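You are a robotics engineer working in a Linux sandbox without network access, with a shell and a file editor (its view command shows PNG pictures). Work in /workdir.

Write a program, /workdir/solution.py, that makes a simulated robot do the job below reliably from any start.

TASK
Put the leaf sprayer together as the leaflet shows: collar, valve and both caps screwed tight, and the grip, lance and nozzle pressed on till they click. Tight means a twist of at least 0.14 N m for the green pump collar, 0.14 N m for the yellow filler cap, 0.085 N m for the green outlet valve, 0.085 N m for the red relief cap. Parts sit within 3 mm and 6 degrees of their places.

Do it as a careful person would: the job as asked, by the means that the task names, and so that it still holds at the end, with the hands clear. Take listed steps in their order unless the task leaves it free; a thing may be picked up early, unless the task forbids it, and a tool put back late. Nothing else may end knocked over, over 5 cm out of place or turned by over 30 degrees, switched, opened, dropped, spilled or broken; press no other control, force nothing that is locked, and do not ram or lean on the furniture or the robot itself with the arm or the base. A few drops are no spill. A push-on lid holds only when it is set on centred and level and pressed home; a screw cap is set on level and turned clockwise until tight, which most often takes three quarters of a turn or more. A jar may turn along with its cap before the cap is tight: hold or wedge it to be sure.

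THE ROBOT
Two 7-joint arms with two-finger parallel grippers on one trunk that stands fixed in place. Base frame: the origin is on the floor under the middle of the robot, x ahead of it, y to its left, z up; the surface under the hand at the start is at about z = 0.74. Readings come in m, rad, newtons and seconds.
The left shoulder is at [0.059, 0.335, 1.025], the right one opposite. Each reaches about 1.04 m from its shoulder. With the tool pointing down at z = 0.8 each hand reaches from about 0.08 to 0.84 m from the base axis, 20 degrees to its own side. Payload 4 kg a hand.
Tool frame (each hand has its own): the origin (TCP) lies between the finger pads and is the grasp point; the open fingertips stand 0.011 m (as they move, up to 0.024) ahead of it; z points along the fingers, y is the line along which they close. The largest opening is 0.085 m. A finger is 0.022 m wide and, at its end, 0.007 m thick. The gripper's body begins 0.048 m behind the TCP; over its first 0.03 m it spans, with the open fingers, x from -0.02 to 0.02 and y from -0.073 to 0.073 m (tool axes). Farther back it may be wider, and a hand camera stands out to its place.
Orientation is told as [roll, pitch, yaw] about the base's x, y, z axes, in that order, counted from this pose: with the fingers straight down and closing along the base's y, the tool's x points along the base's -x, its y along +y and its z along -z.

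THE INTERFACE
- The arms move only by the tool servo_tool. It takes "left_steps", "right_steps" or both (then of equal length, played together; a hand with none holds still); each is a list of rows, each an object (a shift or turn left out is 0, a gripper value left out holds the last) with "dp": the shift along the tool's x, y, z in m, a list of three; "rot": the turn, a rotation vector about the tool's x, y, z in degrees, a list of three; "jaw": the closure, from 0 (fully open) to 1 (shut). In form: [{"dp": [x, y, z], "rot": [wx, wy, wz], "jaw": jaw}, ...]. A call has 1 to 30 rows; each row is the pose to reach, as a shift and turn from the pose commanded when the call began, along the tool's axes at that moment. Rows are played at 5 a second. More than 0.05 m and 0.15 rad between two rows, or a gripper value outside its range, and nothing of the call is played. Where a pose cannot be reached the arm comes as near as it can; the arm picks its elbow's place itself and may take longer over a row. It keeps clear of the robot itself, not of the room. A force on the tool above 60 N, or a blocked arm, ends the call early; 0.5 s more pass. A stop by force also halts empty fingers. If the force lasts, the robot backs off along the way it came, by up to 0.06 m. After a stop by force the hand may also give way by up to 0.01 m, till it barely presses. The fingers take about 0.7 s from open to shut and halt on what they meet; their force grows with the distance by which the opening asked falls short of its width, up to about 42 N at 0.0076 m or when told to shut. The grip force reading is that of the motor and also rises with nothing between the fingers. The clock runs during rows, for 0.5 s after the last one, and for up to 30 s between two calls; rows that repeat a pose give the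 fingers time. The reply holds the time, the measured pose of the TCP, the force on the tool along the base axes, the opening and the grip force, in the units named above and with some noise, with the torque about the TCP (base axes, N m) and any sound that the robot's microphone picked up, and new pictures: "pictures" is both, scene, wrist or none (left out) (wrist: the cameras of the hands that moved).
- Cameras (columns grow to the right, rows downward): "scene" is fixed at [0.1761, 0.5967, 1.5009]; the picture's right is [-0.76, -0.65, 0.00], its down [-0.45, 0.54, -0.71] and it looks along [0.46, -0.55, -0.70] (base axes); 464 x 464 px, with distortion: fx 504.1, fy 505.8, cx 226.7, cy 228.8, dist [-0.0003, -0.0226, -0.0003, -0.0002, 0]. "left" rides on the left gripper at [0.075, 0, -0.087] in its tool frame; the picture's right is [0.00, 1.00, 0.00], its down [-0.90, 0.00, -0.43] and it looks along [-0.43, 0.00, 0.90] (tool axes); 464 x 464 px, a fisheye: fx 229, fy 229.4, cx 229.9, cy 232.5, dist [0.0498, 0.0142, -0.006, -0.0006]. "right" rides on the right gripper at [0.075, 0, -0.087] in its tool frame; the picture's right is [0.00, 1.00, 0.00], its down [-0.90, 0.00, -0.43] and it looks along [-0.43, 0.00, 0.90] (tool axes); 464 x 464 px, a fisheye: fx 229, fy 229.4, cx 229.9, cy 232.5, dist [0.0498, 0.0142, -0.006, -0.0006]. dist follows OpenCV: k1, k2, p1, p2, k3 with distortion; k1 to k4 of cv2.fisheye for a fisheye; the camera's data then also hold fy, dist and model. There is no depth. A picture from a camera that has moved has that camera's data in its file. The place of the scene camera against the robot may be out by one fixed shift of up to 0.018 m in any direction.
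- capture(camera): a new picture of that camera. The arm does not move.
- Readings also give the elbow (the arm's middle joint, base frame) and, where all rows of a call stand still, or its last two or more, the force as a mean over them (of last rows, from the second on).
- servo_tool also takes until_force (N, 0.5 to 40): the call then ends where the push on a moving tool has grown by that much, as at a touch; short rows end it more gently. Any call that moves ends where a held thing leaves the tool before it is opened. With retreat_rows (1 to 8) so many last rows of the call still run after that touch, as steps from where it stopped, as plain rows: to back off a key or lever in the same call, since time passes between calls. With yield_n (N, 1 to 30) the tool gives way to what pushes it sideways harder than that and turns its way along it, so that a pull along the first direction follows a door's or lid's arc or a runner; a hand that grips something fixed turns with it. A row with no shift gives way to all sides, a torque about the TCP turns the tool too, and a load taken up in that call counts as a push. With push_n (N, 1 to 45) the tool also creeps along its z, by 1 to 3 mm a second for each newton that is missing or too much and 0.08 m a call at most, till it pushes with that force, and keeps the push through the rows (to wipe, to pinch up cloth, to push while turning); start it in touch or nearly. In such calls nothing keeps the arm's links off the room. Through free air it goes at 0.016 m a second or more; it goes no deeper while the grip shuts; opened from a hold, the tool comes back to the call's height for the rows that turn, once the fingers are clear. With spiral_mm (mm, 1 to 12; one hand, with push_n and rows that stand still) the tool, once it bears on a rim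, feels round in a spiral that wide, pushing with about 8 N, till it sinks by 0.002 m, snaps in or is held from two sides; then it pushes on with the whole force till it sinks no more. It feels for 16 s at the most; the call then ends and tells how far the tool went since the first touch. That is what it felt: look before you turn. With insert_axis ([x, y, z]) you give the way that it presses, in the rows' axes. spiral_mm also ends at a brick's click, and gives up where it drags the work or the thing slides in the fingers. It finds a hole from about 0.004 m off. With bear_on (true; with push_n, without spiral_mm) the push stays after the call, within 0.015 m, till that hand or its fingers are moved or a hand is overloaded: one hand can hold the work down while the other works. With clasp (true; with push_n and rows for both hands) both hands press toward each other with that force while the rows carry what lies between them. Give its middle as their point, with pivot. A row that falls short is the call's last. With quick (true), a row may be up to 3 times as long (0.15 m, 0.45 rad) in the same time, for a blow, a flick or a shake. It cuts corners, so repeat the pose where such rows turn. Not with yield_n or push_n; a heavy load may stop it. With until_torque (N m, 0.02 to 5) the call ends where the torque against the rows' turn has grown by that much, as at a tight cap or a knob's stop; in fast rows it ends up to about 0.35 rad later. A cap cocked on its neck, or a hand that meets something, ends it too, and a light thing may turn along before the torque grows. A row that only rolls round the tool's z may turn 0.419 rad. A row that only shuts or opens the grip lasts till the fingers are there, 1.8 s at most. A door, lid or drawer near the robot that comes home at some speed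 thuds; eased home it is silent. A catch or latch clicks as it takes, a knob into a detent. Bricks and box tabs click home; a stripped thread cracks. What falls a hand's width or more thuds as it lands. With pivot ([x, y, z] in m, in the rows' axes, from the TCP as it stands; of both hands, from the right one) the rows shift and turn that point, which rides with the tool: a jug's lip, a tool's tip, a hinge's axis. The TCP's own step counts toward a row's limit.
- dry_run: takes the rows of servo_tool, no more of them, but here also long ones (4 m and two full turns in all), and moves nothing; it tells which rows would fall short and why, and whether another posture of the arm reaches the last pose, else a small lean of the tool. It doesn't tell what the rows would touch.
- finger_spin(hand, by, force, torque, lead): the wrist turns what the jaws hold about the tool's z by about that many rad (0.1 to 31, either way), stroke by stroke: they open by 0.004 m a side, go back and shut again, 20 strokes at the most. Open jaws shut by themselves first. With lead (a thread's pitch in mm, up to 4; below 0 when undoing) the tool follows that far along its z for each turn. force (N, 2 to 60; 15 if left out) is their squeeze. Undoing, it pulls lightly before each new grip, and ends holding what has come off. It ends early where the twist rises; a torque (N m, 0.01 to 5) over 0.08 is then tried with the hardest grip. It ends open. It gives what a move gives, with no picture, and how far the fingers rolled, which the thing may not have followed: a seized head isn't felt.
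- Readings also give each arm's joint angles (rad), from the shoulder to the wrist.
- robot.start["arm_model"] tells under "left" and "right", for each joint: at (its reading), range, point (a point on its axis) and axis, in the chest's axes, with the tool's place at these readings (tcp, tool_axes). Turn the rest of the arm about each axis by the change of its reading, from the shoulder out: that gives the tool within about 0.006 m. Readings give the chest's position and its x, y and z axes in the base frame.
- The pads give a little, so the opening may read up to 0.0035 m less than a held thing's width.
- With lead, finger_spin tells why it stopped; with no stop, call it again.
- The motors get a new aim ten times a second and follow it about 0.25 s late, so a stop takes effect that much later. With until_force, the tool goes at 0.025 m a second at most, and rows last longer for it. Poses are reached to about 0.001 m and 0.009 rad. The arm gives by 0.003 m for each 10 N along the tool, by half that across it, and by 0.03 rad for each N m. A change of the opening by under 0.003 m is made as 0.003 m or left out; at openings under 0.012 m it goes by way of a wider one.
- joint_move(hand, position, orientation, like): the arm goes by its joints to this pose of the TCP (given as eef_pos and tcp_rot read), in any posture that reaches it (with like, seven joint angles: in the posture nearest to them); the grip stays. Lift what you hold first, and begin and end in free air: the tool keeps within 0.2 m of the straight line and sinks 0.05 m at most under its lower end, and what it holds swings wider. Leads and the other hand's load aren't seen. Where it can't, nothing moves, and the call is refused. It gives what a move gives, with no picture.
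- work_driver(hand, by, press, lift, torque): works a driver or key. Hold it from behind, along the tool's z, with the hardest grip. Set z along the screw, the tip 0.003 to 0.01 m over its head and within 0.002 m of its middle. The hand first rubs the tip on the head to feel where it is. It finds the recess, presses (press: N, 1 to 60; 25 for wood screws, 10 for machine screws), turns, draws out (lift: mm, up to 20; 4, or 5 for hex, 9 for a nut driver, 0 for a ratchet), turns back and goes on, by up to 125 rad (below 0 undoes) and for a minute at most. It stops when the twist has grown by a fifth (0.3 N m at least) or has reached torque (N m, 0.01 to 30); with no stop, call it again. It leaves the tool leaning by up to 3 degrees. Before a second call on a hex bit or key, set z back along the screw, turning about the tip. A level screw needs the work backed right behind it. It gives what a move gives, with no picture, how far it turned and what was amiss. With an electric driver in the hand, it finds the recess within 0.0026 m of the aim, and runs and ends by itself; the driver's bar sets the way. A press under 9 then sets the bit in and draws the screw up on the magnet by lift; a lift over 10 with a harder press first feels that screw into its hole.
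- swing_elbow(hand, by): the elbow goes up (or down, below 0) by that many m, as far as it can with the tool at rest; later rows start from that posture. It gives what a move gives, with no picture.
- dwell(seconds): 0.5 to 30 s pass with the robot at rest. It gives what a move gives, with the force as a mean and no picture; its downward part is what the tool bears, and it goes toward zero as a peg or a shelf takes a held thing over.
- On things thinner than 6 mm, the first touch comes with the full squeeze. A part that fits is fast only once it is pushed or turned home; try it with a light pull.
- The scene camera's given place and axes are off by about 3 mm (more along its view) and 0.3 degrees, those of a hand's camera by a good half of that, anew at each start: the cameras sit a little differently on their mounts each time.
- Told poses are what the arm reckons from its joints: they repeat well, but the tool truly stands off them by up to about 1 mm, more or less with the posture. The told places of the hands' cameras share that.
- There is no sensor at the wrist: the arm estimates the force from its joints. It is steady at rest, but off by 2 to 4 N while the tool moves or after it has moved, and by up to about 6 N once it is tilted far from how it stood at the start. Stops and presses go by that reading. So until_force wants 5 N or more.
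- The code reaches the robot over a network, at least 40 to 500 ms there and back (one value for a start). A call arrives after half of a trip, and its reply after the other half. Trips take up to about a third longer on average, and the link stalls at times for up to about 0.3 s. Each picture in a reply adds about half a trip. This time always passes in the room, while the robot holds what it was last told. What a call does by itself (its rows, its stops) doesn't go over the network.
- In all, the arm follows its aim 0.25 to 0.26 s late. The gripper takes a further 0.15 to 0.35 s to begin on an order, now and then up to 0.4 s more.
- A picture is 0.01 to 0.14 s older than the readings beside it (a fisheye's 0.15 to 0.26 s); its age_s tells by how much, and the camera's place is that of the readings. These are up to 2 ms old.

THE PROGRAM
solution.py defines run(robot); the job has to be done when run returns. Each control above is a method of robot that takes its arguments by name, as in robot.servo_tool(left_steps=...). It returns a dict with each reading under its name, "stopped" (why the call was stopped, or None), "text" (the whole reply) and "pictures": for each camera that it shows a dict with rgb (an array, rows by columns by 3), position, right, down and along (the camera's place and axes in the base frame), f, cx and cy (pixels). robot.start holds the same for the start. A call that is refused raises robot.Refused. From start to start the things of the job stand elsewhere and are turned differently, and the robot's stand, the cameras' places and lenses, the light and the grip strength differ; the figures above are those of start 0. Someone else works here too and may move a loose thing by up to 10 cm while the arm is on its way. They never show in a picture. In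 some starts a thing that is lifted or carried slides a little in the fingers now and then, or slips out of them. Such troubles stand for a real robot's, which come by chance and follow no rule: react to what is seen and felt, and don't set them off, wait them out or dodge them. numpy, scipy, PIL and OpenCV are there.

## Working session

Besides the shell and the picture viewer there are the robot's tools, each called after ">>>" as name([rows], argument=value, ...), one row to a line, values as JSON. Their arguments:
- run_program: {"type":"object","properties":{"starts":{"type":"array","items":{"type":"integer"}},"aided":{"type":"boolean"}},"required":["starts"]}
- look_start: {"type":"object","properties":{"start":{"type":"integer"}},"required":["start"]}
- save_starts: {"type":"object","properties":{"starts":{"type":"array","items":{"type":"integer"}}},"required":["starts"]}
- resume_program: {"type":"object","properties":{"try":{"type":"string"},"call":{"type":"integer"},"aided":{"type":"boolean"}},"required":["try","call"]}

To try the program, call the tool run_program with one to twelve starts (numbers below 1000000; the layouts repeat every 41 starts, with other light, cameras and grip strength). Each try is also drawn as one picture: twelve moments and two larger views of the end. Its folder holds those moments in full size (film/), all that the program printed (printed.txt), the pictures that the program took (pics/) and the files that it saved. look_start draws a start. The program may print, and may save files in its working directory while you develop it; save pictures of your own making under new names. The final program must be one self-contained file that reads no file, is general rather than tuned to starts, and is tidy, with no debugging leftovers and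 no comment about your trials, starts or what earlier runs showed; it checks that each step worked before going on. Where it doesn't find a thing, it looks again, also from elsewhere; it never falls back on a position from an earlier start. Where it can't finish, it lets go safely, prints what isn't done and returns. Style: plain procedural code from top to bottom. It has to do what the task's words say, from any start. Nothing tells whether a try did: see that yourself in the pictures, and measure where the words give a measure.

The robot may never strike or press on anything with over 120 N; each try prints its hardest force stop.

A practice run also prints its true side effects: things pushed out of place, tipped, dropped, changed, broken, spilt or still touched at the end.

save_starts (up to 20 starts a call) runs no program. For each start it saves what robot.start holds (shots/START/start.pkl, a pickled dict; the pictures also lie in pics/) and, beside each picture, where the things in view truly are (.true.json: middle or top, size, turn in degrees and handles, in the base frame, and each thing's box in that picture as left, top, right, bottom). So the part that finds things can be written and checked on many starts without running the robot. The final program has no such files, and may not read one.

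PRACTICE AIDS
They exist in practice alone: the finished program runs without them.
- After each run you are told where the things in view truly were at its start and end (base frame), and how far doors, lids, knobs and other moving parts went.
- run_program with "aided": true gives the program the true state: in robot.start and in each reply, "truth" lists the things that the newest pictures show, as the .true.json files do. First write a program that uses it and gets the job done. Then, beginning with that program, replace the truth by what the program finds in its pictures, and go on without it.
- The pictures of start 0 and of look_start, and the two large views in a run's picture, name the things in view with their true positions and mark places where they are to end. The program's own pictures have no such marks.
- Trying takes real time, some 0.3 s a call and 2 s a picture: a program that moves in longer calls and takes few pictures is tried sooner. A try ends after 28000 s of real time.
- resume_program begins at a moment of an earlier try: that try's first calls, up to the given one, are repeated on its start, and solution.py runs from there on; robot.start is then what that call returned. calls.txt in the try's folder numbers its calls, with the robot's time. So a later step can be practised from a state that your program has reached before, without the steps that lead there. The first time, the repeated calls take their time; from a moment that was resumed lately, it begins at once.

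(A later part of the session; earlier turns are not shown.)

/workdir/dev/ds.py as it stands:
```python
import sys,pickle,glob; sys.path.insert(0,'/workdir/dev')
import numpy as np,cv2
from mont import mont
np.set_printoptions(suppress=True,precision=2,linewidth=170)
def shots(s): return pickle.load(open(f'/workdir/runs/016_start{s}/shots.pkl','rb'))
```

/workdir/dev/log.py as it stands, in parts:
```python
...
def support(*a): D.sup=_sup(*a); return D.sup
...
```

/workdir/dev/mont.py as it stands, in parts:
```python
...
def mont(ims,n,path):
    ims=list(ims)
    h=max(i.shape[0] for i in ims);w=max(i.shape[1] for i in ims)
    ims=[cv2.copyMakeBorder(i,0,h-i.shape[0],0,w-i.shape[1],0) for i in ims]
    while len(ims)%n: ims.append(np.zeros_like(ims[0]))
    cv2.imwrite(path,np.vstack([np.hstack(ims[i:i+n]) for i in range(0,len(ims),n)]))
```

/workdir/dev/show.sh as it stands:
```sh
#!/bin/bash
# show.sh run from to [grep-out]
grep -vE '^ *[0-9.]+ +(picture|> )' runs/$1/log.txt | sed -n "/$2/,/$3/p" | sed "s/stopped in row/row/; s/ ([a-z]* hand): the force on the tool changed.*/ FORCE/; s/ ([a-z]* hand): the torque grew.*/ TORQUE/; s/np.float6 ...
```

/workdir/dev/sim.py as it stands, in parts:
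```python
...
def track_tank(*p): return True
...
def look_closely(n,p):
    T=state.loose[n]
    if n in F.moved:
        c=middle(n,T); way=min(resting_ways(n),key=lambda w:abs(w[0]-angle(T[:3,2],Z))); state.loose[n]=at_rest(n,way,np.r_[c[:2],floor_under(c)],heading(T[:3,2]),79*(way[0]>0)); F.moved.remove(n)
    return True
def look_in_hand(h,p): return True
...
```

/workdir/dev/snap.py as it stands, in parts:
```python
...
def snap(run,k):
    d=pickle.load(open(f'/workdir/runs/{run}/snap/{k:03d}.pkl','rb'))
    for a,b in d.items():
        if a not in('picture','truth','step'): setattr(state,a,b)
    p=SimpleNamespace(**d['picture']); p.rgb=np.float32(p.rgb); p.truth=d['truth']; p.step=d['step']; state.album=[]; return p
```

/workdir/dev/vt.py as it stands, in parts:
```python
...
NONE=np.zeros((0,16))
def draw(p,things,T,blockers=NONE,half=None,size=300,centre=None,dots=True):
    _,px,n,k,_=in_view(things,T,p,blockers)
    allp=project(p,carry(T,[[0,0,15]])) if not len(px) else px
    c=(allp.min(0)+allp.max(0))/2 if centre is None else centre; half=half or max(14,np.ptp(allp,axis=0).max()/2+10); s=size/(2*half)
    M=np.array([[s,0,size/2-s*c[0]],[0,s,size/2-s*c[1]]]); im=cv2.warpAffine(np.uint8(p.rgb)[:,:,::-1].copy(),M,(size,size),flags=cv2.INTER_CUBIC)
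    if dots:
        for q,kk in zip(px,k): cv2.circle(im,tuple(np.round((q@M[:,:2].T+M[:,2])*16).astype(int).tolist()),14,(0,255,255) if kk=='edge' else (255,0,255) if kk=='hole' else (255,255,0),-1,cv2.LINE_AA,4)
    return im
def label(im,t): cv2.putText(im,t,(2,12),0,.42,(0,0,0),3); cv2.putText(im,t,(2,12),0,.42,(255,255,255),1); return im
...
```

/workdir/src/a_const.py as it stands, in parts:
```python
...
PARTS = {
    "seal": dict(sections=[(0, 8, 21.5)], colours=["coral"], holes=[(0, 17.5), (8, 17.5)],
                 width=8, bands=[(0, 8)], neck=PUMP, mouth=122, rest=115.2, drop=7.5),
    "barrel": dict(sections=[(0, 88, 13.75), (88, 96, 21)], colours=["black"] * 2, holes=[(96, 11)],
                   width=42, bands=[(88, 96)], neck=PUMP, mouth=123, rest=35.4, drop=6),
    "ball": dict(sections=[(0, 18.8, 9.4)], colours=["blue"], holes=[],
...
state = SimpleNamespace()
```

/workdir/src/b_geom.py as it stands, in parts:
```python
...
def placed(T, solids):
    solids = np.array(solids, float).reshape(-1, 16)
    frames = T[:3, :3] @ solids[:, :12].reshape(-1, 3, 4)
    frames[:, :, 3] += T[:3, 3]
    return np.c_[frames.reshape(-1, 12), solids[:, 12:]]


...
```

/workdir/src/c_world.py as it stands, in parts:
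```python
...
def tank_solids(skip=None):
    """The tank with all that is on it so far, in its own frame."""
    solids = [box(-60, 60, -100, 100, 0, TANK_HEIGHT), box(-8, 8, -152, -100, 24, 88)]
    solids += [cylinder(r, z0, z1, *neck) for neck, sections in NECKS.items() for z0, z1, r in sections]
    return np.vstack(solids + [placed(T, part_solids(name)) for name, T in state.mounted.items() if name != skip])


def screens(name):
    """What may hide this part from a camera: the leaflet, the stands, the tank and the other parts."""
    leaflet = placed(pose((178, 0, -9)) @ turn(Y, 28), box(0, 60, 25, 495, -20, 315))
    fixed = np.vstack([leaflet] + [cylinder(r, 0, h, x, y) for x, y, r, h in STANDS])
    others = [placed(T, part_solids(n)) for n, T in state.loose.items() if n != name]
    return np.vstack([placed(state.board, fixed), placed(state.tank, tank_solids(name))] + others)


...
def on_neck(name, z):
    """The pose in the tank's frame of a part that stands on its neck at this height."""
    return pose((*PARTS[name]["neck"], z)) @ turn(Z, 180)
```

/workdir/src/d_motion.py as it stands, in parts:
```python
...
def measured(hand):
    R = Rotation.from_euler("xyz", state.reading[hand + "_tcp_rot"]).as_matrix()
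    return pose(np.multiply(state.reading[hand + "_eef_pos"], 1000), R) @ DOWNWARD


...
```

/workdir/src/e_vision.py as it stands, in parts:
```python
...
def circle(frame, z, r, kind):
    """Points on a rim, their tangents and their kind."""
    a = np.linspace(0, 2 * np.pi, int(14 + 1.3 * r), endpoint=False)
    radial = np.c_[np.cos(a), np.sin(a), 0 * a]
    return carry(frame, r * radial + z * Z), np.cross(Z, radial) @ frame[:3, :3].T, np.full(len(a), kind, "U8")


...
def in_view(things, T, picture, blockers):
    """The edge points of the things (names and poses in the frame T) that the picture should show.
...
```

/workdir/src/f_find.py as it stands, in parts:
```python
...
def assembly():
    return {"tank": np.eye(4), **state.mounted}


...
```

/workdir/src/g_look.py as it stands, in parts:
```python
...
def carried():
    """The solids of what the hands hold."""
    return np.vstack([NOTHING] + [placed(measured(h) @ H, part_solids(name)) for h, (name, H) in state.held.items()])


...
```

```bash
cd /workdir && cat dev/snap.py dev/vt.py dev/mont.py; grep -B1 -A0 -E 'look_in_hand' runs/018_start2/log.txt | grep picture; grep -B1 -E 'look_closely' runs/018_start2/log.txt | grep picture; grep -B3 -E 'TROUBLE' runs/018_start3/log.txt | cut -c1-160 | head -12; grep STRIP runs/018_start3/log.txt | tail -4
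```

```text
exec(open('/workdir/dev/vt.py').read())
def snap(run,k):
    d=pickle.load(open(f'/workdir/runs/{run}/snap/{k:03d}.pkl','rb'))
    for a,b in d.items():
        if a not in('picture','truth','step'): setattr(state,a,b)
    p=SimpleNamespace(**d['picture']); p.rgb=np.float32(p.rgb); p.truth=d['truth']; p.step=d['step']; state.album=[]; return p
exec(open('/workdir/dev/ds.py').read())
import time
for f in sorted(glob.glob('/workdir/src/[a-z]_*.py')): exec(compile(open(f).read(),f,'exec'))
TRUE={'seal':'pump seal','barrel':'pump barrel','ball':'valve ball','plunger':'pump plunger','collar':'green pump collar','grip':'black pump grip','poppet':'relief poppet','strainer':'filler strainer','red cap':'red relief cap','yellow cap':'yellow filler cap','dip tube':'dip tube','valve':'green outlet valve','lance':'brass lance','filter':'nozzle filter','nozzle':'orange nozzle'}
def reset():
    state.mount={h:np.eye(4) for h in HANDS}; state.white={h:np.float32([215,210,198]) for h in HANDS}
    state.loose={}; state.mounted={}; state.held={}; state.tank=state.board=None
def load_set(s):
    reset(); S=shots(s); P=[]
    for sh in S:
        state.reading=sh['reading']; p=developed(sh['hand'],sh['pic']); p.tag=sh['tag']; p.truth={t['name']:t for t in sh['truth']}; P.append(p)
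    return P
def true_tank(P):
    t=[p.truth['sprayer tank'] for p in P if 'sprayer tank' in p.truth][0]
    return pose(np.array([*t['centre'][:2],0])*1000+[0,25.5,BOARD_TOP])
NONE=np.zeros((0,16))
def draw(p,things,T,blockers=NONE,half=None,size=300,centre=None,dots=True):
    _,px,n,k,_=in_view(things,T,p,blockers)
    allp=project(p,carry(T,[[0,0,15]])) if not len(px) else px
    c=(allp.min(0)+allp.max(0))/2 if centre is None else centre; half=half or max(14,np.ptp(allp,axis=0).max()/2+10); s=size/(2*half)
    M=np.array([[s,0,size/2-s*c[0]],[0,s,size/2-s*c[1]]]); im=cv2.warpAffine(np.uint8(p.rgb)[:,:,::-1].copy(),M,(size,size),flags=cv2.INTER_CUBIC)
    if dots:
        for q,kk in zip(px,k): cv2.circle(im,tuple(np.round((q@M[:,:2].T+M[:,2])*16).astype(int).tolist()),14,(0,255,255) if kk=='edge' else (255,0,255) if kk=='hole' else (255,255,0),-1,cv2.LINE_AA,4)
    return im
def label(im,t): cv2.putText(im,t,(2,12),0,.42,(0,0,0),3); cv2.putText(im,t,(2,12),0,.42,(255,255,255),1); return im
def prepared(s):
    P=load_set(s); K=true_tank(P)
    for h in HANDS:
        V=[p for p in P if p.tag=='tank' and p.hand==h]
        if not V: continue
        state.tank=state.board=fit({'tank':np.eye(4)},K,V,NONE,[15,15,.5,.1,.1,8],reaches=(8,5,3,2,1.5),calibrate=True); balance_white(V)
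    return P
def truth_of(p_list,name):
    return [p.truth[TRUE[name]] for p in p_list if TRUE[name] in p.truth][-1]
def err(name,T,t):
    c=carry(T,[7*(name=='nozzle'),0,height(name)/2]); return c-np.array(t['centre'])*1000, angle(T[:3,2],Z), t['tilt']
import cv2,numpy as np
def mont(ims,n,path):
    ims=list(ims)
    h=max(i.shape[0] for i in ims);w=max(i.shape[1] for i in ims)
    ims=[cv2.copyMakeBorder(i,0,h-i.shape[0],0,w-i.shape[1],0) for i in ims]
    while len(ims)%n: ims.append(np.zeros_like(ims[0]))
    cv2.imwrite(path,np.vstack([np.hstack(ims[i:i+n]) for i in range(0,len(ims),n)]))
 112.5 picture 19
 152.7 picture 23
 360.3 picture 84
 388.2 picture 89
 419.4 picture 94
 103.2  picture 18
 135.2  picture 22
 350.1  picture 83
 377.5  picture 88
 405.3  picture 92
 407.1  picture 93
 351.8 #253 servo r 3  p [ 33.1  -9.5 147.2] sl 14 yaw -54.4 F [ 0.6  0.3 -0.7] Tz -0.04 w 0.0 q [0.9 0.2 1.  0.3]  
 351.8 picture 82
 351.8 track_tank False sup 0.12 at [667.8  19.4 749.7] -46.6 err [-24.  -13.8   1.1] -5.6 cpu 0.1
 351.8 TROUBLE in tank_follows the tank is not where it was
--
 365.8 #260 servo r 19  p [ 30.7  -3.  161.7] sl 16 yaw -126.6 F [-0.5  0.7  1.5] Tz 0.04 w 0.0 q [ 1.1  0.7  1.4 -1. ]  
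 365.8 picture 84
 365.8 track_tank False sup 0.16 at [667.8  19.4 749.7] -46.6 err [-23.  -14.8   1.1] -5.6 cpu 0.2
 365.8 TROUBLE in tank_follows the tank is not where it was
--
 381.8 #267 servo r 19  p [ 30.6  -3.  161.5] sl 16 yaw -126.6 F [-1.   0.7  2.2] Tz 0.14 w 0.0 q [ 1.1  0.8  1.4 -1. ]  
 381.8 picture 86
 330.6 STRIP N 32 Fz 23.0 Tz 0.44 turned 891 followed 1.7 (-11.0, -134.0, 99.9) 
 333.0 STRIP N 32 Fz 22.6 Tz 0.34 turned 899 followed 0.1 (-12.0, -134.0, 99.9) 
 335.4 STRIP N 32 Fz 22.8 Tz 0.35 turned 905 followed 1.9 (-11.0, -136.0, 99.9) 
 338.5 STRIP N 32 Fz 21.6 Tz 0.13 turned 912 followed 1.0 (-11.0, -137.0, 99.9) 
```

```bash
cd /workdir && cat > dev/t13.py <<'E'
exec(open('/workdir/dev/snap.py').read()); exec(open('/workdir/dev/mont.py').read())
ims=[]
for run,k in (('018_start2',22),('018_start2',23),('018_start2',26),('018_start7',76),('018_start3',81),('018_start3',82)):
    p=snap(run,k); im=np.uint8(p.rgb)[:,:,::-1].copy()
    _,px,n,kk,_=in_view(assembly(),state.tank,p,carried())
    for q in px: cv2.circle(im,tuple(np.round(q*16).astype(int).tolist()),10,(255,0,255),-1,cv2.LINE_AA,4)
    ims.append(label(im,f'{run} {k}'))
mont(ims,3,'/tmp/a.png')
E
python dev/t13.py; dev/show.sh 018_start3 ' 338.5 STRIP' 'TROUBLE' | cut -c1-170 | head -12; cat src/f_find.py
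```

```text
 338.5 STRIP N 32 Fz 21.6 Tz 0.13 turned 912 followed 1.0 (-11.0, -137.0, 99.9) 
 340.7 #246 r 6 p [23.8 2.3 170.2] sl 16 yaw -150.9 F [-1. 1.3 -0.6] Tz 0.07 w 22.1 
 342.3 #247 r 1 p [24. 2.4 171.2] sl 16 yaw -150.9 F [-0.6 1. -1.2] Tz 0.03 w 30.0 
 346.3 #248 r 16 p [36.3 1.1 172.1] sl 16 yaw -31.6 F [0.1 0.8 -0.2] Tz -0.02 w 30.0 
 346.3 track_tank False sup 0.29 at [667.8 19.4 749.7] -46.6 err [-24. -13.8 1.1] -5.6
 347.4 #250 r 2 uf7 p [35.5 -5.2 175. ] sl 16 yaw -46.6 F [-0.6 -0.9 -0.5] Tz -0.01 w 30.0 
 348.6 #251 r 1 p [36.2 -4.5 175. ] sl 16 yaw -46.6 F [-1.1 0.2 -0.1] Tz -0.01 w 0.0 
 350.6 #252 r 7 p [33.7 -9.8 147.3] sl 14 yaw -46.6 F [0. 0.8 -0.2] Tz -0.19 w 0.0 
 351.8 #253 r 3 p [33.1 -9.5 147.2] sl 14 yaw -54.4 F [0.6 0.3 -0.7] Tz -0.04 w 0.0 
 351.8 track_tank False sup 0.12 at [667.8 19.4 749.7] -46.6 err [-24. -13.8 1.1] -5.6
 351.8 TROUBLE in tank_follows the tank is not where it was


# ---------------------------------------------------------------- finding things in pictures

def assembly():
    return {"tank": np.eye(4), **state.mounted}


def balance_white(pictures):
    """Takes the brighter part of the tank's top for white."""
    top = carry(state.tank, [(x, y, TANK_HEIGHT) for x in (-46, -38, 38, 46) for y in (-88, -75, -30, 30, 75, 88)])
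    seen = []
    for picture in pictures:
        pixels = project(picture, top)
        keep = in_frame(picture, pixels) & ~hidden(picture.hands, camera(picture)[:3, 3], top, 3)
        seen.append(shades(picture, pixels[None])[0, keep])
    seen = np.vstack(seen)
    if len(seen) > 8:
        state.white[pictures[0].hand] *= np.median(seen[seen.min(1) >= np.percentile(seen.min(1), 60)], axis=0)


def search_tank(pictures):
    """Looks for the tank's white oblong in a view from above that is made of the pictures. Gives its pose or None."""
    grid = np.stack(np.meshgrid(np.arange(330, 950, 6), np.arange(-480, 480, 6), BOARD_TOP + TANK_HEIGHT), -1)[:, :, 0]
    votes, views = np.zeros((2, *grid.shape[:2]), np.float32)
    for picture in pictures:
        pixels = project(picture, grid)
        covered = hidden(picture.hands, camera(picture)[:3, 3], grid.reshape(-1, 3), 2).reshape(votes.shape)
        valid = in_frame(picture, pixels) & ~covered
        votes += valid * (2 * likeness("white", shades(picture, pixels)) - 1)
        views += valid
    guesses, patch = [], np.stack(np.meshgrid(*[np.arange(-150, 151, 6)] * 2, 0), -1)[:, :, 0]
    for yaw in range(0, 180, 6):
        beyond = (abs(patch @ turn(Z, yaw)[:3, :3]) - [60, 100, 99]).max(-1)
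        match = cv2.filter2D(votes / np.maximum(views, 1), -1, np.float32((beyond < 0) * 1.6 - (beyond < 24) * 0.6))
        at = np.unravel_index(match.argmax(), match.shape)
        guesses.append((match[at], pose(grid[at] - TANK_HEIGHT * Z) @ turn(Z, yaw)))
    found = [fit(assembly(), T @ turn(Z, flip), pictures, NOTHING, [15, 15, 0.5, 0.1, 0.1, 8], reaches=(14, 10, 6, 4, 2))
             for _, T in sorted(guesses, key=lambda g: -g[0])[:2] for flip in (0, 180)]
    scores = [support(assembly(), T, pictures, NOTHING) for T in found]
    return found[np.argmax(scores)] if max(scores) > 0.45 else None


@functools.lru_cache(None)
def resting_ways(name):
    """The ways in which a part can rest on a flat top: its tilt, and the height of its middle."""
    z, r = np.array([(s[k], s[2 - 3 * k]) for s in PARTS[name]["sections"] for k in (0, 1)]).T
    if name in ("ball", "seal"):
        return [(0, height(name) / 2)]
    tilts = np.radians(np.arange(181))[:, None]
    above = (r * np.sin(tilts) - (z - np.average(z, weights=r ** 2)) * np.cos(tilts)).max(1)
    low = np.flatnonzero(above == ndimage.minimum_filter1d(above, 9))
    return [(int(t), (r * np.sin(tilts[t]) - (z - height(name) / 2) * np.cos(tilts[t])).max()) for t in low]


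def at_rest(name, way, place, yaw, spin=0):
    """The pose of a part that rests in this way with its middle above the place."""
    return pose(place + way[1] * Z) @ turn(Z, yaw) @ turn(Y, way[0]) @ turn(Z, spin) @ pose(-height(name) / 2 * Z)


def resting_poses(name, place, count=12):
    for way in resting_ways(name):
        lying, sided = 0 < way[0] < 180, name == "nozzle"
        for yaw in np.linspace(0, 360, count, endpoint=False) if lying or sided else [0]:
            for spin in (79, -79) if lying and sided else [0]:
                yield at_rest(name, way, place, yaw, spin)


def patches(name, picture, blockers):
    """The patches in the picture that could be the part: their solid angles and the places of the floor under them."""
    coloured = [(s, colour) for s, colour in zip(PARTS[name]["sections"], PARTS[name]["colours"]) if colour]
    sizes = sum(2 * (s[1] - s[0]) * s[2] for s, _ in coloured), np.pi * max(s[2] for s, _ in coloured) ** 2
    mask = np.uint8(likeness(coloured[0][1], picture.rgb / state.white[picture.hand]) > 0.5)
    _, _, stats, centres = cv2.connectedComponentsWithStats(cv2.morphologyEx(mask, cv2.MORPH_CLOSE, np.ones((3, 3))))
    eye, blockers = camera(picture)[:3, 3], np.vstack([picture.hands, blockers])
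    for area, centre in zip(stats[1:, 4] / picture.focal.prod(), centres[1:]):
        way = sight(picture, centre) if area > 3e-4 and in_frame(picture, centre) else Z
        for level in (TABLE_TOP, BOARD_TOP, BOARD_TOP + TANK_HEIGHT) if way[2] < -0.3 else ():
            far = (level + 14 - eye[2]) / way[2]
            spot = eye + far * way
            if (250 < spot[0] < 1000 and abs(spot[1]) < 750 and 0.2 * min(sizes) < area * far ** 2 < 2 * sum(sizes)
                    and level in floors_near(spot) and not hidden(blockers, eye, (spot - 25 * way)[None])[0]):
                yield far, spot - 14 * Z, way


def guesses(name, picture, place, way):
    """Resting poses that put the coloured portion of the part on the line of sight."""
    pieces = [(carry(frame, (s[0] + s[1]) / 2 * Z), (s[1] - s[0]) * s[2])
              for frame, s, colour in turned_pieces(name) if colour != "plain"]
    centre = sum(p * area for p, area in pieces) / sum(area for _, area in pieces)
    eye = camera(picture)[:3, 3]
    for T in resting_poses(name, place):
        for c in carry(T, [centre, (height(name) - 4) * Z][:1 + (T[2, 2] > 0.99 and height(name) > 50)]):
            yield shifted(T, eye + way * (c[2] - eye[2]) / way[2] - c)


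def measure(name, T, pictures, reaches=(9, 6, 3, 2, 1.5)):
    """Fits a loose part to the pictures, both freely and as resting on a flat top. Gives the better score and pose."""
    things, blockers, swivel = {name: np.eye(4)}, screens(name), 0.1 if name == "ball" else 10
    free = fit(things, T, pictures, blockers, [8, 8, 2, swivel, swivel, 2 * swivel], pose(middle(name, T)), reaches)
    if name == "seal" and free[2, 2] < 0:
        free = free @ pose(height(name) * Z) @ turn(X, 180)
    centre, yaw = middle(name, free), heading(free[:3, 2])
    way = min(resting_ways(name), key=lambda w: abs(w[0] - angle(free[:3, 2], Z)))
    floors = floors_near(centre, 10 + height(name) / 2 * np.hypot(*free[:2, 2]) + PARTS[name]["sections"][0][2])
    place = np.r_[centre[:2], min(floors, key=lambda z: abs(z + way[1] - centre[2]))]
    spin = heading(at_rest(name, way, place, yaw)[:3, :3].T @ free[:3, 0])
    resting = at_rest(name, way, place, yaw, spin)
    slack = [5, 5, 0.1, swivel if 0 < way[0] < 180 else 0.1, 0.1, swivel]
    resting = fit(things, resting, pictures, blockers, slack, pose(middle(name, resting)) @ turn(Z, yaw), (5, 3, 2, 1.5))
    doubt = 0.94 if len(set(floors)) > 1 else 0.85
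    return max((doubt * support(things, free, pictures, blockers), free),
               (support(things, resting, pictures, blockers), resting), key=lambda f: f[0])


def best_views(name, T, pictures, count=4):
    blockers = screens(name)
    return sorted(pictures, key=lambda p: -share_shown({name: np.eye(4)}, T, p, blockers)
                  / np.linalg.norm(camera(p)[:3, 3] - T[:3, 3]))[:count]


def candidates(name, pictures):
    """Scores and poses for all that might be the part in the pictures."""
    blockers, groups = screens(name), []
    spots = [(*patch, picture) for picture in pictures for patch in patches(name, picture, blockers)]
    for _, place, way, picture in sorted(spots, key=lambda s: s[0]):
        group = next((g for g in groups if np.linalg.norm(g[0][1] - place) < 22), None)
        if group is None:
            groups.append([(picture, place, way)])
        else:
            group.append((picture, place, way))
    likely = [[state.board @ pose((x, y, 0))] for x, y, _, _ in STANDS if height(name) > 80]
    for group in groups:
        likely.append([])
        for picture, place, way in group[:2]:
            rough = [(overlap(name, T, picture, blockers), T) for T in guesses(name, picture, place, way)]
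            likely[-1] += [T for score, T in sorted(rough, key=lambda r: r[0])[-4:] + rough[:1] if score > 0.15]
    ranked = []
    for poses in filter(None, likely):
        views = best_views(name, poses[0], pictures, 3)
        rough = [(np.mean([overlap(name, T, p, blockers) for p in views]), T) for T in poses]
        ranked.append(sorted(rough, key=lambda r: -r[0]))
    for group in sorted(ranked, key=lambda g: -g[0][0])[:5]:
        tried = []
        for score, T in group:
            alike = any(gap(T, U)[1] < 20 and gap(T, U)[0] < 6 for U in tried)
            if score > 0.1 and not alike and (len(tried) < 3 or T[2, 2] > 0.99):
                tried.append(T)
                yield measure(name, T, best_views(name, T, pictures))


def search_parts(names, pictures):
    """Looks for the loose parts in the pictures and notes where they lie. The least doubtful part chooses first."""
    found = {name: sorted(candidates(name, pictures), key=lambda c: -c[0]) for name in names}
    while True:
        for name, options in found.items():
            taken = [placed(T, part_solids(n)) for n, T in state.loose.items()]
            options[:] = [(score, T) for score, T in options if score > 0.42 and name not in state.loose
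                          and clearance(np.vstack(taken + [NOTHING]), carry(T, part_skin(name))) > -3]
        leads = {name: options[0][0] - max([0.3] + [score for score, T in options if gap(T, options[0][1])[0] > 120])
                 for name, options in found.items() if options}
        if not leads:
            return
        name = max(leads, key=leads.get)
        state.loose[name] = found[name][0][1]
```

View /tmp/a.png

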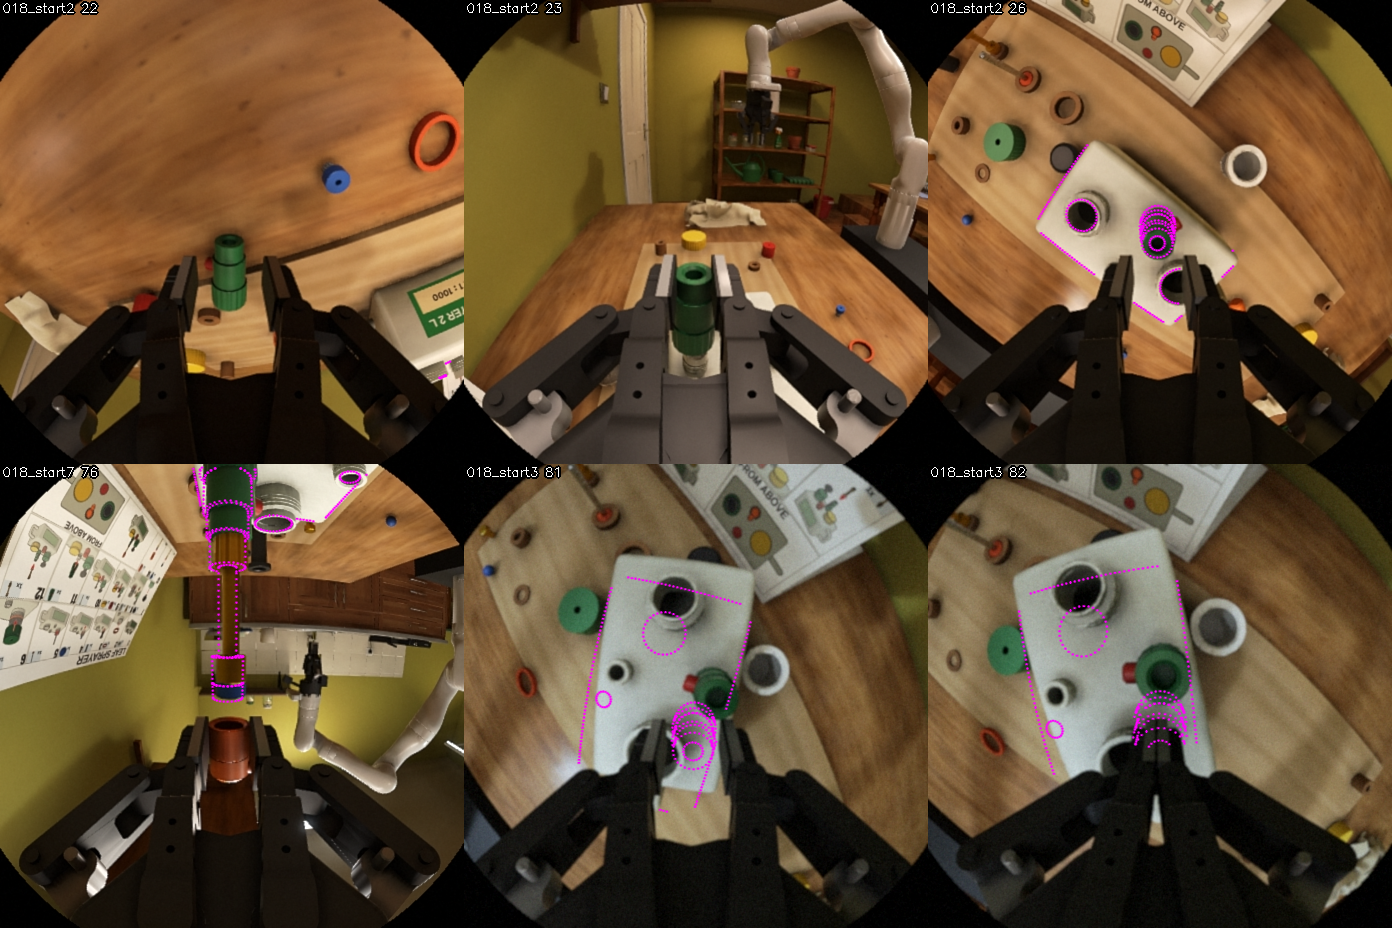

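```bash
cd /workdir && cat > dev/idx.py <<'E'
# index of pictures by use: (run, picture, kind, step, rest of the log line)
import glob,re
def index(pat):
    out=[]
    for f in sorted(glob.glob(f'/workdir/runs/{pat}/log.txt')):
        run=f.split('/')[-2]; k=0; step=''
        for l in open(f):
            w=l.split()
            if len(w)<3: continue
            if w[1]=='picture': k=int(w[2])
            elif w[1]=='===': step=' '.join(w[3:-2])
            elif w[1] in('look_closely','look_in_hand','look_at_seat','track_tank','look_at_rod'): out.append((run,k,w[1],step,' '.join(w[2:])))
    return out
E
cat > dev/t14.py <<'E'
exec(open('/workdir/dev/snap.py').read()); exec(open('/workdir/dev/mont.py').read()); exec(open('/workdir/dev/idx.py').read())
import sys
I=index('01[78]_*'); ims=[]
for name in sys.argv[1:]:
  for kind in('look_closely','look_in_hand','look_at_seat'):
    for run,k,_,_,txt in [i for i in I if i[2]==kind and i[3]==name][::-1][:4:2]:
        p=snap(run,k); th={name:np.eye(4)}
        if kind=='look_closely': look_closely(name,p); T=state.loose[name]; B=screens(name)
        elif kind=='look_in_hand': look_in_hand(p.hand,p); T=measured(p.hand)@state.held[p.hand][1]; B=NONE
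        else:
            track_tank([p]); T=state.tank@on_neck(name,{'lance':146.9,'dip tube':15.4}.get(name,PARTS[name]['rest'])); B=placed(state.tank,tank_solids(name))
        ims.append(label(draw(p,th,T,B,size=300),f'{run[2:]} {k} {kind[5:]} {support(th,T,[p],B):.2f}'))
  while len(ims)%6: ims.append(0*ims[0])
mont(ims,6,'/tmp/a.png')
E
python dev/t14.py barrel strainer lance 'dip tube'
```

```text
(no output)
```

View /tmp/a.png

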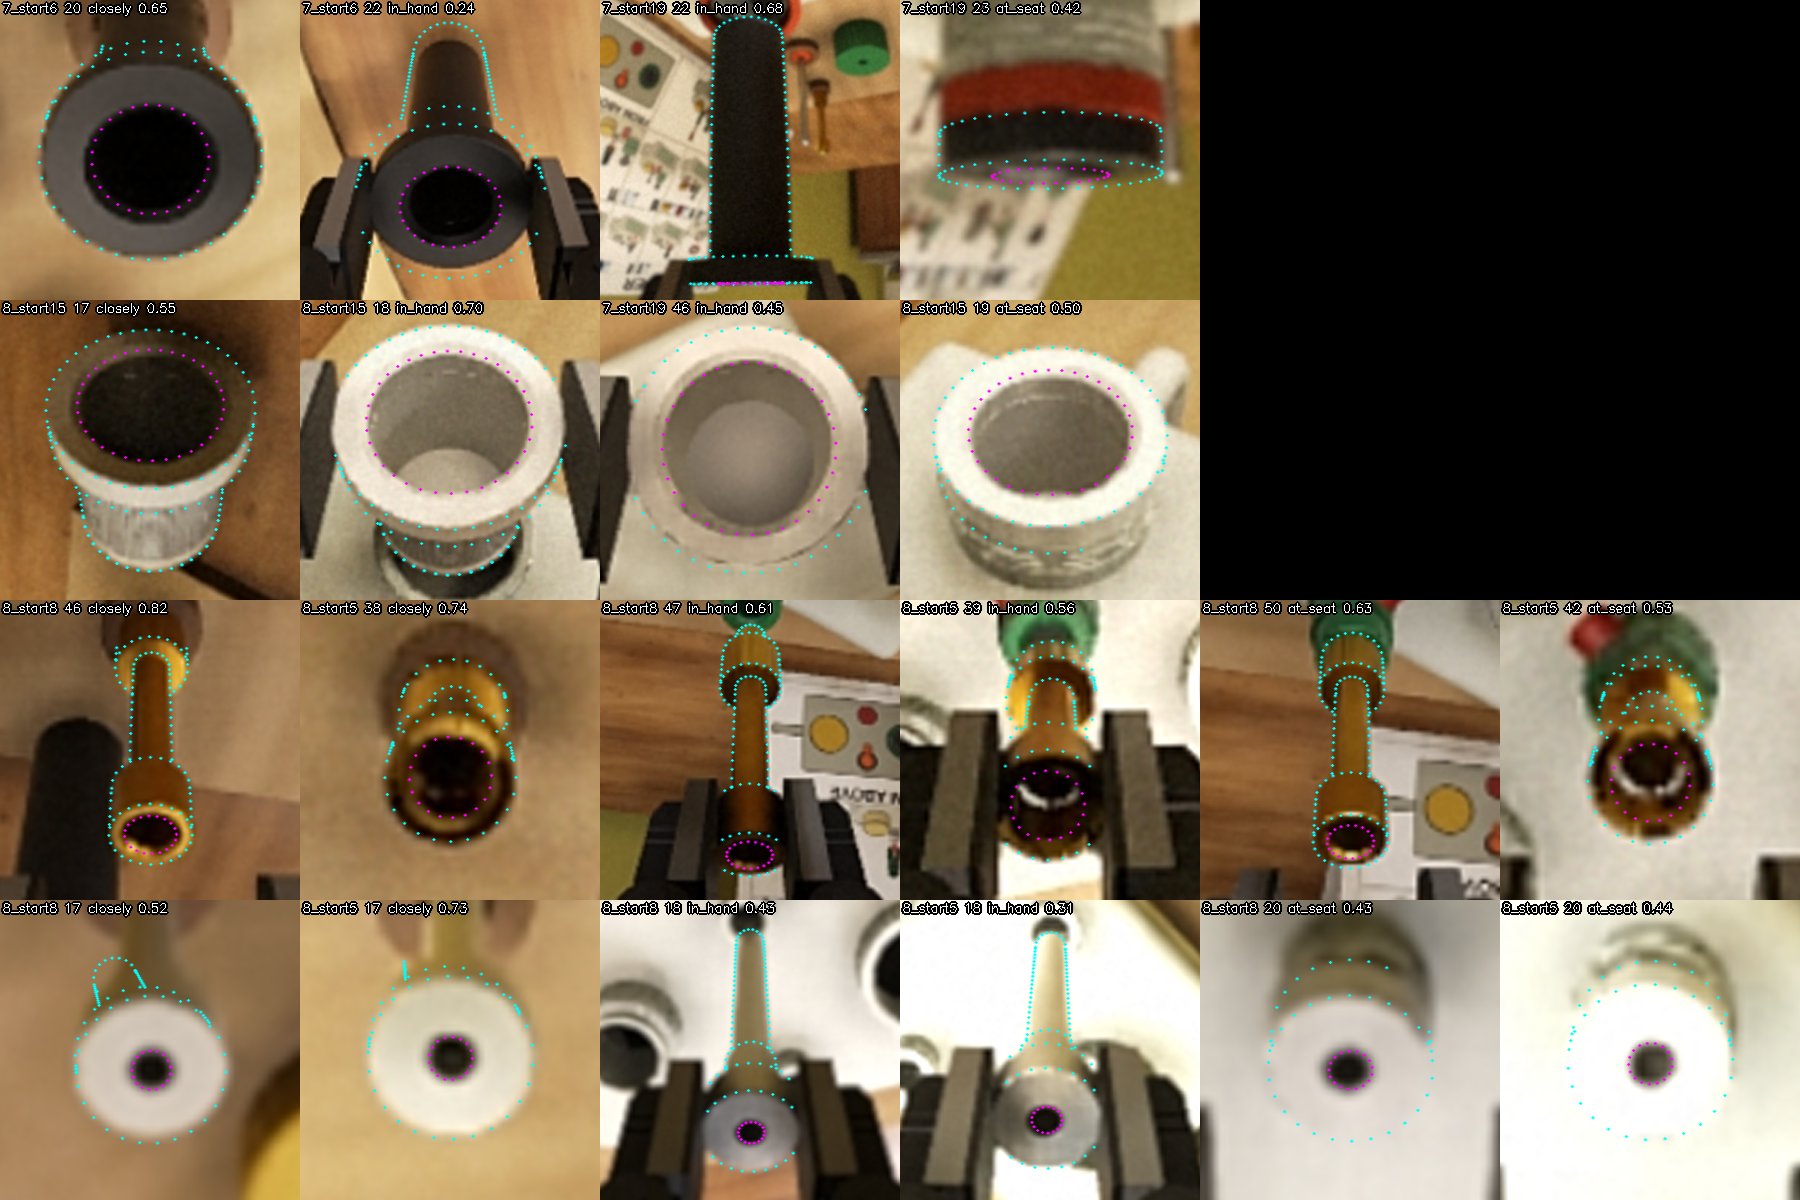

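```bash
cd /workdir && cat src/h_plan.py; cat dev/sim.py | head -80
```

```text
# ---------------------------------------------------------------- choosing grasps

def grip_width(name):
    return PARTS[name]["width"]


def band_grasps(name, z0, z1, lean, across):
    """The shallowest grasps at this lean that touch half, three quarters and all of a band: their shares and poses."""
    width, full = grip_width(name), min(z1 - z0 - 1, 16)
    axis, wanted = np.arange(z0 + 0.25, z1, 0.5)[:, None] * Z, [max(share * full, 4.5) for share in (0.5, 0.75, 1)]
    solids = part_solids(name)[:-len(SPOUT) if name == "nozzle" else None]
    levels = np.arange(z0 - 8, z1 + 8) if abs(lean) > 90 or z1 < height(name) / 1.9 else np.arange(z1 + 8, z0 - 8, -1)
    for level in levels:
        G = pose((-across, 17.55 * (name == "seal"), level)) @ turn(Y, lean) @ DOWNWARD @ pose(-tip(width) * Z)
        x, _, z = carry(inverse(G), axis).T
        contact = 0.5 * ((abs(x) < 10) & (z < tip(width) - 0.5) & (z > tip(width) - 36)).sum()
        if wanted and contact >= wanted[0]:
            wanted = [length for length in wanted if length > contact]
            if all(clearance(solids, carry(G, hand_shape(width + 1)[1]) + by * Z, 1) > -0.1 for by in (-1, 1)):
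                yield min(contact / full, 1), G


@functools.lru_cache(None)
def grasps(name):
    """The ways to hold a part, cheapest first: a price, the tool's lean from the part's axis, its pose in the part's frame.

    The seal is pinched by its wall, all else across its axis.
    """
    found = []
    for lean in [0] + [sign * a for a in (8, 16, 24, 34, 45, 56, 68, 80, 90, 120, 135, 150) for sign in (1, -1)]:
        for depth in (1, 4, 7, 11) if abs(lean) > 30 else (4,):
            for band in PARTS[name]["bands"]:
                found += [(5 * (1 - share) + abs(lean) / 16 + (depth == 1), lean, G)
                          for share, G in band_grasps(name, *band, lean, depth * np.sin(np.radians(lean)))]
    return sorted([g for g in found if name != "seal" or abs(g[1]) < 30], key=lambda g: g[0])


def backed(T, by):
    return T @ pose(-by * Z)


def slant(tool):
    return angle(tool[:3, 2], -Z)


def reachable(hand, poses):
    """The posture at the first of the poses, if the arm gets from there to the others too."""
    found = []
    for T in poses:
        found.append(posture(hand, T))
        if found[-1] is None or abs(found[-1] - found[0]).max() > 0.9:
            return None
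    return found[0]


def crowding(name, T, width, solids, own):
    """A price for how near the hand comes to things as it opens to the width at T and backs away; None if it touches."""
    shut, wide = hand_shape(grip_width(name) + 1)[1], hand_shape(width)[1]
    floor, things = solids[:2], solids[2:]
    room = 8
    for U, points in ((T, shut), (T, wide), (backed(T, 18), wide), (backed(T, 40), wide)):
        seen = carry(U, points)
        if clearance(floor, seen, 2) < 0.7 or clearance(own, seen, 2) < (-0.2 if points is shut else 1.5):
            return None
        room = min(room, clearance(things, seen, 8))
        if room < 1.2:
            return None
    return (8 - room) / 5


def spins(T, G):
    """The grasp G turned round the axis of a part at T: turns and tool poses, without those from below."""
    lying = abs(T[2, 2]) < 0.8
    for spin in heading(-T[2, :3]) * lying + np.arange(0, 360, 15):
        tool = T @ turn(Z, spin) @ G
        if tool[2, 2] < 0.1:
            yield spin, tool


def placings(hand, G, targets):
    """The tool poses within reach that bring a part, held in the grasp G, to one of the targets."""
    found = [SimpleNamespace(target=t, spin=spin, tool=tool, q=posture(hand, tool), checked=False)
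             for t in targets for spin, tool in ([(0, t.pose @ G)] if t.fixed else spins(t.pose, G))]
    return [place for place in found if place.q is not None]


def room_to_place(name, hand, place, solids):
    """The price of the crowding where a part is set down; None if the hand cannot do it."""
    tool, rise = place.tool, place.target.rise
    if reachable(hand, [tool, backed(tool, 45), shifted(tool, rise * Z)]) is None:
        return None
    for up in np.arange(10, rise, 15):
        if clearance(solids, carry(shifted(tool, up * Z), hand_shape(grip_width(name))[1]), 3) < 2:
            return None
    return crowding(name, tool, grip_width(name) + 7, solids, NOTHING)


def best_placing(name, hand, places, q, solids, limit=np.inf):
    """The price and the placing that is cheapest from the posture q; no placing if none is under the limit."""
    best = None
    for price, place in sorted(((effort(hand, p.q, q) + p.target.price, p) for p in places), key=lambda p: p[0]):
        if price >= limit:
            break
        if not place.checked:
            place.checked, place.crowding = True, room_to_place(name, hand, place, solids)
        if place.crowding is not None and price + place.crowding < limit:
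            limit, best = price + place.crowding, place
    return limit, best


def plan_move(name, targets):
    """The best hand, grasp and opening with which to take a loose part to one of the targets, or None.

    A target has the part's lowest pose, the height from which it is lowered there, a price, and whether its turn is fixed.
    """
    P, solids, best, limit = state.loose[name], obstacles(name), None, np.inf
    own, sided = placed(P, part_solids(name)), name == "nozzle"
    for base, _, G in grasps(name):
        tools = [(spin, tool) for spin, tool in spins(P, G) if slant(tool) < 66] if base + 0.5 < limit else []
        for hand in HANDS:
            picks = [(spin, tool, posture(hand, tool)) for spin, tool in tools]
            picks = [(base + 0.8 * (state.at_work == other(hand)) + effort(hand, q) + slant(tool) / 25, spin, tool, q)
                     for spin, tool, q in picks if q is not None]
            places, taken = None, 0
            for price, spin, tool, q in sorted(picks, key=lambda p: p[0]):
                if taken == (8 if sided else 2) or price >= limit:
                    break
                if reachable(hand, [tool, backed(tool, 45), shifted(tool, 35 * Z)]) is None:
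                    continue
                if sided or places is None:
                    places = placings(hand, turn(Z, spin) @ G, targets)
                for width in grip_width(name) + np.array([16, 9]) if places else ():
                    tight = crowding(name, tool, width, solids, own)
                    if tight is not None:
                        taken, price = taken + 1, price + tight + (width < grip_width(name) + 16)
                        rest, place = best_placing(name, hand, places, q, solids, limit - price)
                        if place:
                            limit, best = price + rest, SimpleNamespace(hand=hand, grasp=turn(Z, spin) @ G, width=width)
                        break
    return best


def plan_place(hand, targets):
    """The best placing for what the hand holds, or None."""
    name, H = state.held[hand]
    return best_placing(name, hand, placings(hand, inverse(H), targets), joints(hand), obstacles(name))[1]


def neck_targets(name):
    part = PARTS[name]
    low = (part["rest"] if "twist" in part else part.get("home", part["rest"])) + part["drop"]
    return [SimpleNamespace(pose=state.tank @ on_neck(name, low), rise=part["mouth"] + HOVER - low, fixed=name == "nozzle", price=0)]


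def free_places(count):
    """Clear spots on the table or the board, in front of the tank where both arms reach."""
    things = obstacles()[2:]
    places = [np.array([x, y, floor_under((x, y, 0))]) for x in range(400, 620, 20) for y in range(-300, 301, 25)]
    places = [p for p in places if len(set(floors_near(p, 50))) == 1 and p[2] <= BOARD_TOP]
    merits = np.minimum(distances(things, np.array(places) + 10 * Z).min(0), 110) - [np.hypot(p[0] - 480, p[1]) / 8 for p in places]
    chosen = []
    for k in np.argsort(-merits):
        if len(chosen) < count and all(np.linalg.norm(places[k] - p) > 90 for p in chosen):
            chosen.append(places[k])
    return chosen


def stopovers(name, lying):
    """Targets at which a part can be set down, to be taken up again in a better grasp."""
    radius = max(s[2] for s in PARTS[name]["sections"])
    if lying:
        poses = [(at_rest(name, (90, radius + up), place, yaw), up / 3)
                 for place in free_places(2) for yaw in (130, 180, 230) for up in (1, 9)]
    else:
        poses = [(pose(place + Z), 0) for place in free_places(3)]
    return [SimpleNamespace(pose=T, rise=HOVER, fixed=False, price=price) for T, price in poses]


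def plan_stroke(name):
    """The best hand and grasp to turn a cap, the turn at which to begin, and how far the hand can go clockwise."""
    P, solids, best = state.tank @ on_neck(name, PARTS[name]["home"]), obstacles(name), None
    for base, lean, G in grasps(name):
        if abs(lean) > 30 or best and base + abs(lean) / 16 + 1 >= best.price:
            continue
        tools = [P @ turn(Z, yaw) @ G for yaw in range(0, 360, 10)]
        postures = {hand: [reachable(hand, [tool, backed(tool, 40)]) for tool in tools] for hand in HANDS}
        clear = [any(postures[hand][k] is not None for hand in HANDS)
                 and all(clearance(solids, carry(tool, hand_shape(grip_width(name) + extra)[1]), 4) > 3 for extra in (0, 9))
                 for k, tool in enumerate(tools)]
        for hand in HANDS:
            run = []
            for k in range(72, -1, -1):
                q = postures[hand][k % 36]
                usable = q is not None and abs(q[5]) > 0.4 and clear[k % 36] and k > 0
                if run and not (usable and abs(q - run[-1][1]).max() < 0.4):
                    span = 10 * (run[0][0] - run[-1][0])
                    price = base + abs(lean) / 16 + 300 / (span + 1) + 0.8 * (state.at_work == other(hand))
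                    if span >= 30 and (not best or price < best.price):
                        best = SimpleNamespace(price=price, hand=hand, grasp=G, yaw=10 * run[0][0], span=span)
                    run = []
                if usable:
                    run.append((k, q))
    return best
"""Kinematic dry run of the whole job without vision: checks planning and routing on the true layouts."""
import sys,time,glob,os; sys.path.insert(0,'/workdir/dev')
for f in sorted(glob.glob('/workdir/src/[a-z]_*.py')): exec(compile(open(f).read(),f,'exec'))
import warnings; warnings.simplefilter('ignore')
import cam,truth as TR,pickle
np.set_printoptions(suppress=True,precision=2,linewidth=170)
TRUE={'seal':'pump seal','barrel':'pump barrel','ball':'valve ball','plunger':'pump plunger','collar':'green pump collar','grip':'black pump grip','poppet':'relief poppet','strainer':'filler strainer','red cap':'red relief cap','yellow cap':'yellow filler cap','dip tube':'dip tube','valve':'green outlet valve','lance':'brass lance','filter':'nozzle filter','nozzle':'orange nozzle'}
class Fake:
    class Refused(Exception): pass
    def __init__(s,n):
        s.start=cam.start(n); s.r=dict(s.start); state.reading=s.r; s.T={h:measured(h) for h in HANDS}; s.name=None; s.turned=0; s.notes=[]; s.jm=0
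        for h in HANDS: s.r[h+'_ft_torque']=[0,0,0]
    def put(s,h,T,q=None):
        s.T[h]=T; s.r=dict(s.r); s.r[h+'_eef_pos']=T[:3,3]/1000; s.r[h+'_tcp_rot']=Rotation.from_matrix((T@DOWNWARD)[:3,:3]).as_euler('xyz'); q=s.r[h+'_joint angles']=posture(h,T,np.array(s.r[h+'_joint angles'] if q is None else q))
        far=np.linalg.norm(mirrored(h,T)[:3,3]-WRIST_TO_TCP*mirrored(h,T)[:3,2]-SHOULDER)
        if far>730 or (abs(q)>JOINT_LIMITS+[0,0,0,.05,.6,.12,.17]).any(): s.notes.append('%s LIMIT %s %.0f'%(s.name,q,far))
        if state.tank is not None and s.name:
            c=clearance(obstacles(s.name),carry(T,hand_shape(round(opening(h)))[1]),2)
            if c<-2.5 and not s.pushing: s.notes.append('%s HIT %.1f'%(s.name,c))
    def servo_tool(s,**k):
        s.r=dict(s.r,stopped=None,heard='click',text=''); s.pushing=sys._getframe(3).f_code.co_name in('press','stroke','wind')
        for h in HANDS:
            t0=s.r[h+'_ft_torque'][2]; T0=s.T[h]; rows=k.get(h+'_steps',[]); assert len(rows)<=30
            for r in rows:
                T=T0@pose(np.array(r.get('dp',[0,0,0]))*1000,Rotation.from_rotvec(r.get('rot',[0,0,0]),degrees=True).as_matrix()); g=gap(T,s.T[h])
                assert g[0]<50 and (g[1]<8.59 or g[1]<24 and angle(T[:3,2],s.T[h][:3,2])<.01 and g[0]<.01),g
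                if opening(h)<grip_width(s.name or 'ball')+1 and s.pushing:
                    s.turned+=wrapped(heading(s.T[h][:3,1])-heading(T[:3,1])); s.r[h+'_ft_torque']=[0,0,max(0,s.turned-720)*.013]
                else: s.r[h+'_ft_torque']=[0,0,0]
                if 'jaw' in r: s.r[h+'_grip_width']=(grip_width(s.name) if r['jaw']==1 else FULL_OPENING*(1-r['jaw']))/1000
                s.put(h,T); s.r['time']+=.2
                if 'until_torque' in k and s.r[h+'_ft_torque'][2]>k['until_torque']+t0: s.r['stopped']='torque'; s.r['text']="row's line"; break
        s.r['time']+=.7; return s.r
    def joint_move(s,hand,position,orientation,like): s.put(hand,pose(np.array(position)*1000,Rotation.from_euler('xyz',orientation).as_matrix())@DOWNWARD,like); s.jm+=1; s.r['time']+=8; return s.r
    def swing_elbow(s,**k): return s.r
    def dwell(s,**k): return s.r
def photograph(hand): return SimpleNamespace(hand=hand,told=measured(hand)@pose(CAMERA))
def track_tank(*p): return True
def tank_follows(h,a,d): return min(d,max(0,F.turned-750))
def look_closely(n,p):
    T=state.loose[n]
    if n in F.moved:
        c=middle(n,T); way=min(resting_ways(n),key=lambda w:abs(w[0]-angle(T[:3,2],Z))); state.loose[n]=at_rest(n,way,np.r_[c[:2],floor_under(c)],heading(T[:3,2]),79*(way[0]>0)); F.moved.remove(n)
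    return True
def look_in_hand(h,p): return True
def look_at_rod(p): state.mounted['plunger']=on_neck('plunger',57.9)@turn(Z,rng.uniform(0,360))@turn(Y,6); return True
def look_at_seat(n,p): return state.mounted[n]
def pushing(hand,T,n): return T
_sd=set_down
def set_down(h,t): F.moved.append(state.held[h][0]); F.notes.append('stage '+state.held[h][0]); _sd(h,t)
_mount=mount
def mount(n): F.name=n; F.turned=0; _mount(n)
_take=take
def take(n,pl):
    if slant(pl.grasp)>30 and n not in('valve','nozzle'): F.notes.append('%s lean %d'%(n,slant(pl.grasp)))
    _take(n,pl)
_ps=plan_stroke
def plan_stroke(n):
    r=_ps(n); F.notes.append('%s:%s'%(n[0],r and (round(slant(r.grasp)),r.span))); return r
def survey():
    t=TR.truth(N); state.tank=state.board=pose(np.array([*t['sprayer tank']['centre'][:2],0])*1000+[0,25.5,BOARD_TOP]); park('left'); park('right'); state.at_work='left'
    for n,tn in TRUE.items():
        if tn not in t: F.notes.append('unseen '+n); c=carry(state.tank,(136,-110,0)); tilt=0
        else: c=np.array(t[tn]['centre'])*1000; tilt=0 if n=='ball' else t[tn]['tilt']
        way=min(resting_ways(n),key=lambda w:abs(w[0]-tilt)); 
        for k in range(30):
            T=at_rest(n,way,np.r_[c[:2],floor_under(c)],rng.uniform(0,360),rng.choice([79,-79]))
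            if not way[0] or clearance(obstacles(n)[1:],carry(T,part_skin(n)),2)>-1: break
        state.loose[n]=T
for a in sys.argv[1:]:
    N=int(a)%100; rng=np.random.default_rng(int(a)); t=time.time(); F=Fake(N); F.moved=[]; print('== start',a,flush=True); run(F)
    notes=[x for i,x in enumerate(F.notes) if i==0 or x[:12]!=F.notes[i-1][:12]]
    print('  tank',state.tank[:2,3],'cpu %.0f sim %.0f jm %d'%(time.time()-t,F.r['time'],F.jm),notes,flush=True)
```

```bash
cd /workdir && for s in 6 19; do dev/show.sh 017_start$s 'MOUNT seal' 'MOUNT collar' | grep -E 'MOUNT|lower z|seat|HEARD|TROUBLE|press|plan_move|rod' | sed 's/^ *[0-9.]* //; s/| before.*//; s/array//' | cut -c1-125 | head -20; done; grep -h "fell\|left the\|leaves" runs/*/stops.txt | head -3; grep -h STOP runs/*/log.txt | sed 's/.*STOP//; s/[0-9.]\+/N/g' | cut -c1-110 | sort | uniq -c | sort -rn | head
```

```text
=== MOUNT seal call 30
plan_move left slant 0 lean 0 w 24
lower z 119.9
look_at_seat (([-0.2, 58.1, 114. ]), (0.8), (-180.0)) sup 0.89 TRUE seat [0. -0.5 115.4] tilt 0 yaw -78
=== MOUNT barrel call 41
plan_move left slant 0 lean 0 w 58
TROUBLE in insert the barrel cannot be set down in this grasp
TROUBLE in set_down the barrel has slipped
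TROUBLE in recover the barrel has slipped
=== MOUNT seal call 38
plan_move right slant 16 lean 0 w 24 cpu 1.6
lower z 120.2
look_at_seat (([-0.1, 57.8, 116.2]), (0.5), (180.0)) sup 0.83 TRUE seat [0. -1.5 118.4] tilt 10 yaw 9
=== MOUNT barrel call 50
plan_move left slant 30 lean 56 w 58 cpu 2.0
lower z 36.3
look_at_seat (([0.4, 58. , 34.3]), (0.3), (180.0)) sup 0.40 TRUE seat [-1. -0.5 35.4] tilt 0 yaw -57
=== MOUNT ball call 62
plan_move left slant 0 lean 0 w 35
lower z 130.0
#71 l 1 p [1. 58.5 160.2] sl 0 yaw 105.5 F [-1.1 0.6 0.6] Tz 0.05 w 27.4 HEARD thud 
=== MOUNT plunger call 73
plan_move left slant 0 lean 0 w 24
lower z 57.7
look_at_rod True sup 0.41 top [-8.1 55.9 166.7] err [-2.1 -1.4 -0.5] tilt 5/2
=== MOUNT collar call 86
     79  stopped in row N (right hand): the torque grew by the amount asked; the commanded pose is now the measured on
     21  stopped in row N (right hand): the force on the tool changed by as much as was asked; the commanded pose now 
     13  stopped in row N (left hand): the force on the tool changed by as much as was asked; the commanded pose now l
     11  stopped in row N (left hand): the torque grew by the amount asked; the commanded pose is now the measured one
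```

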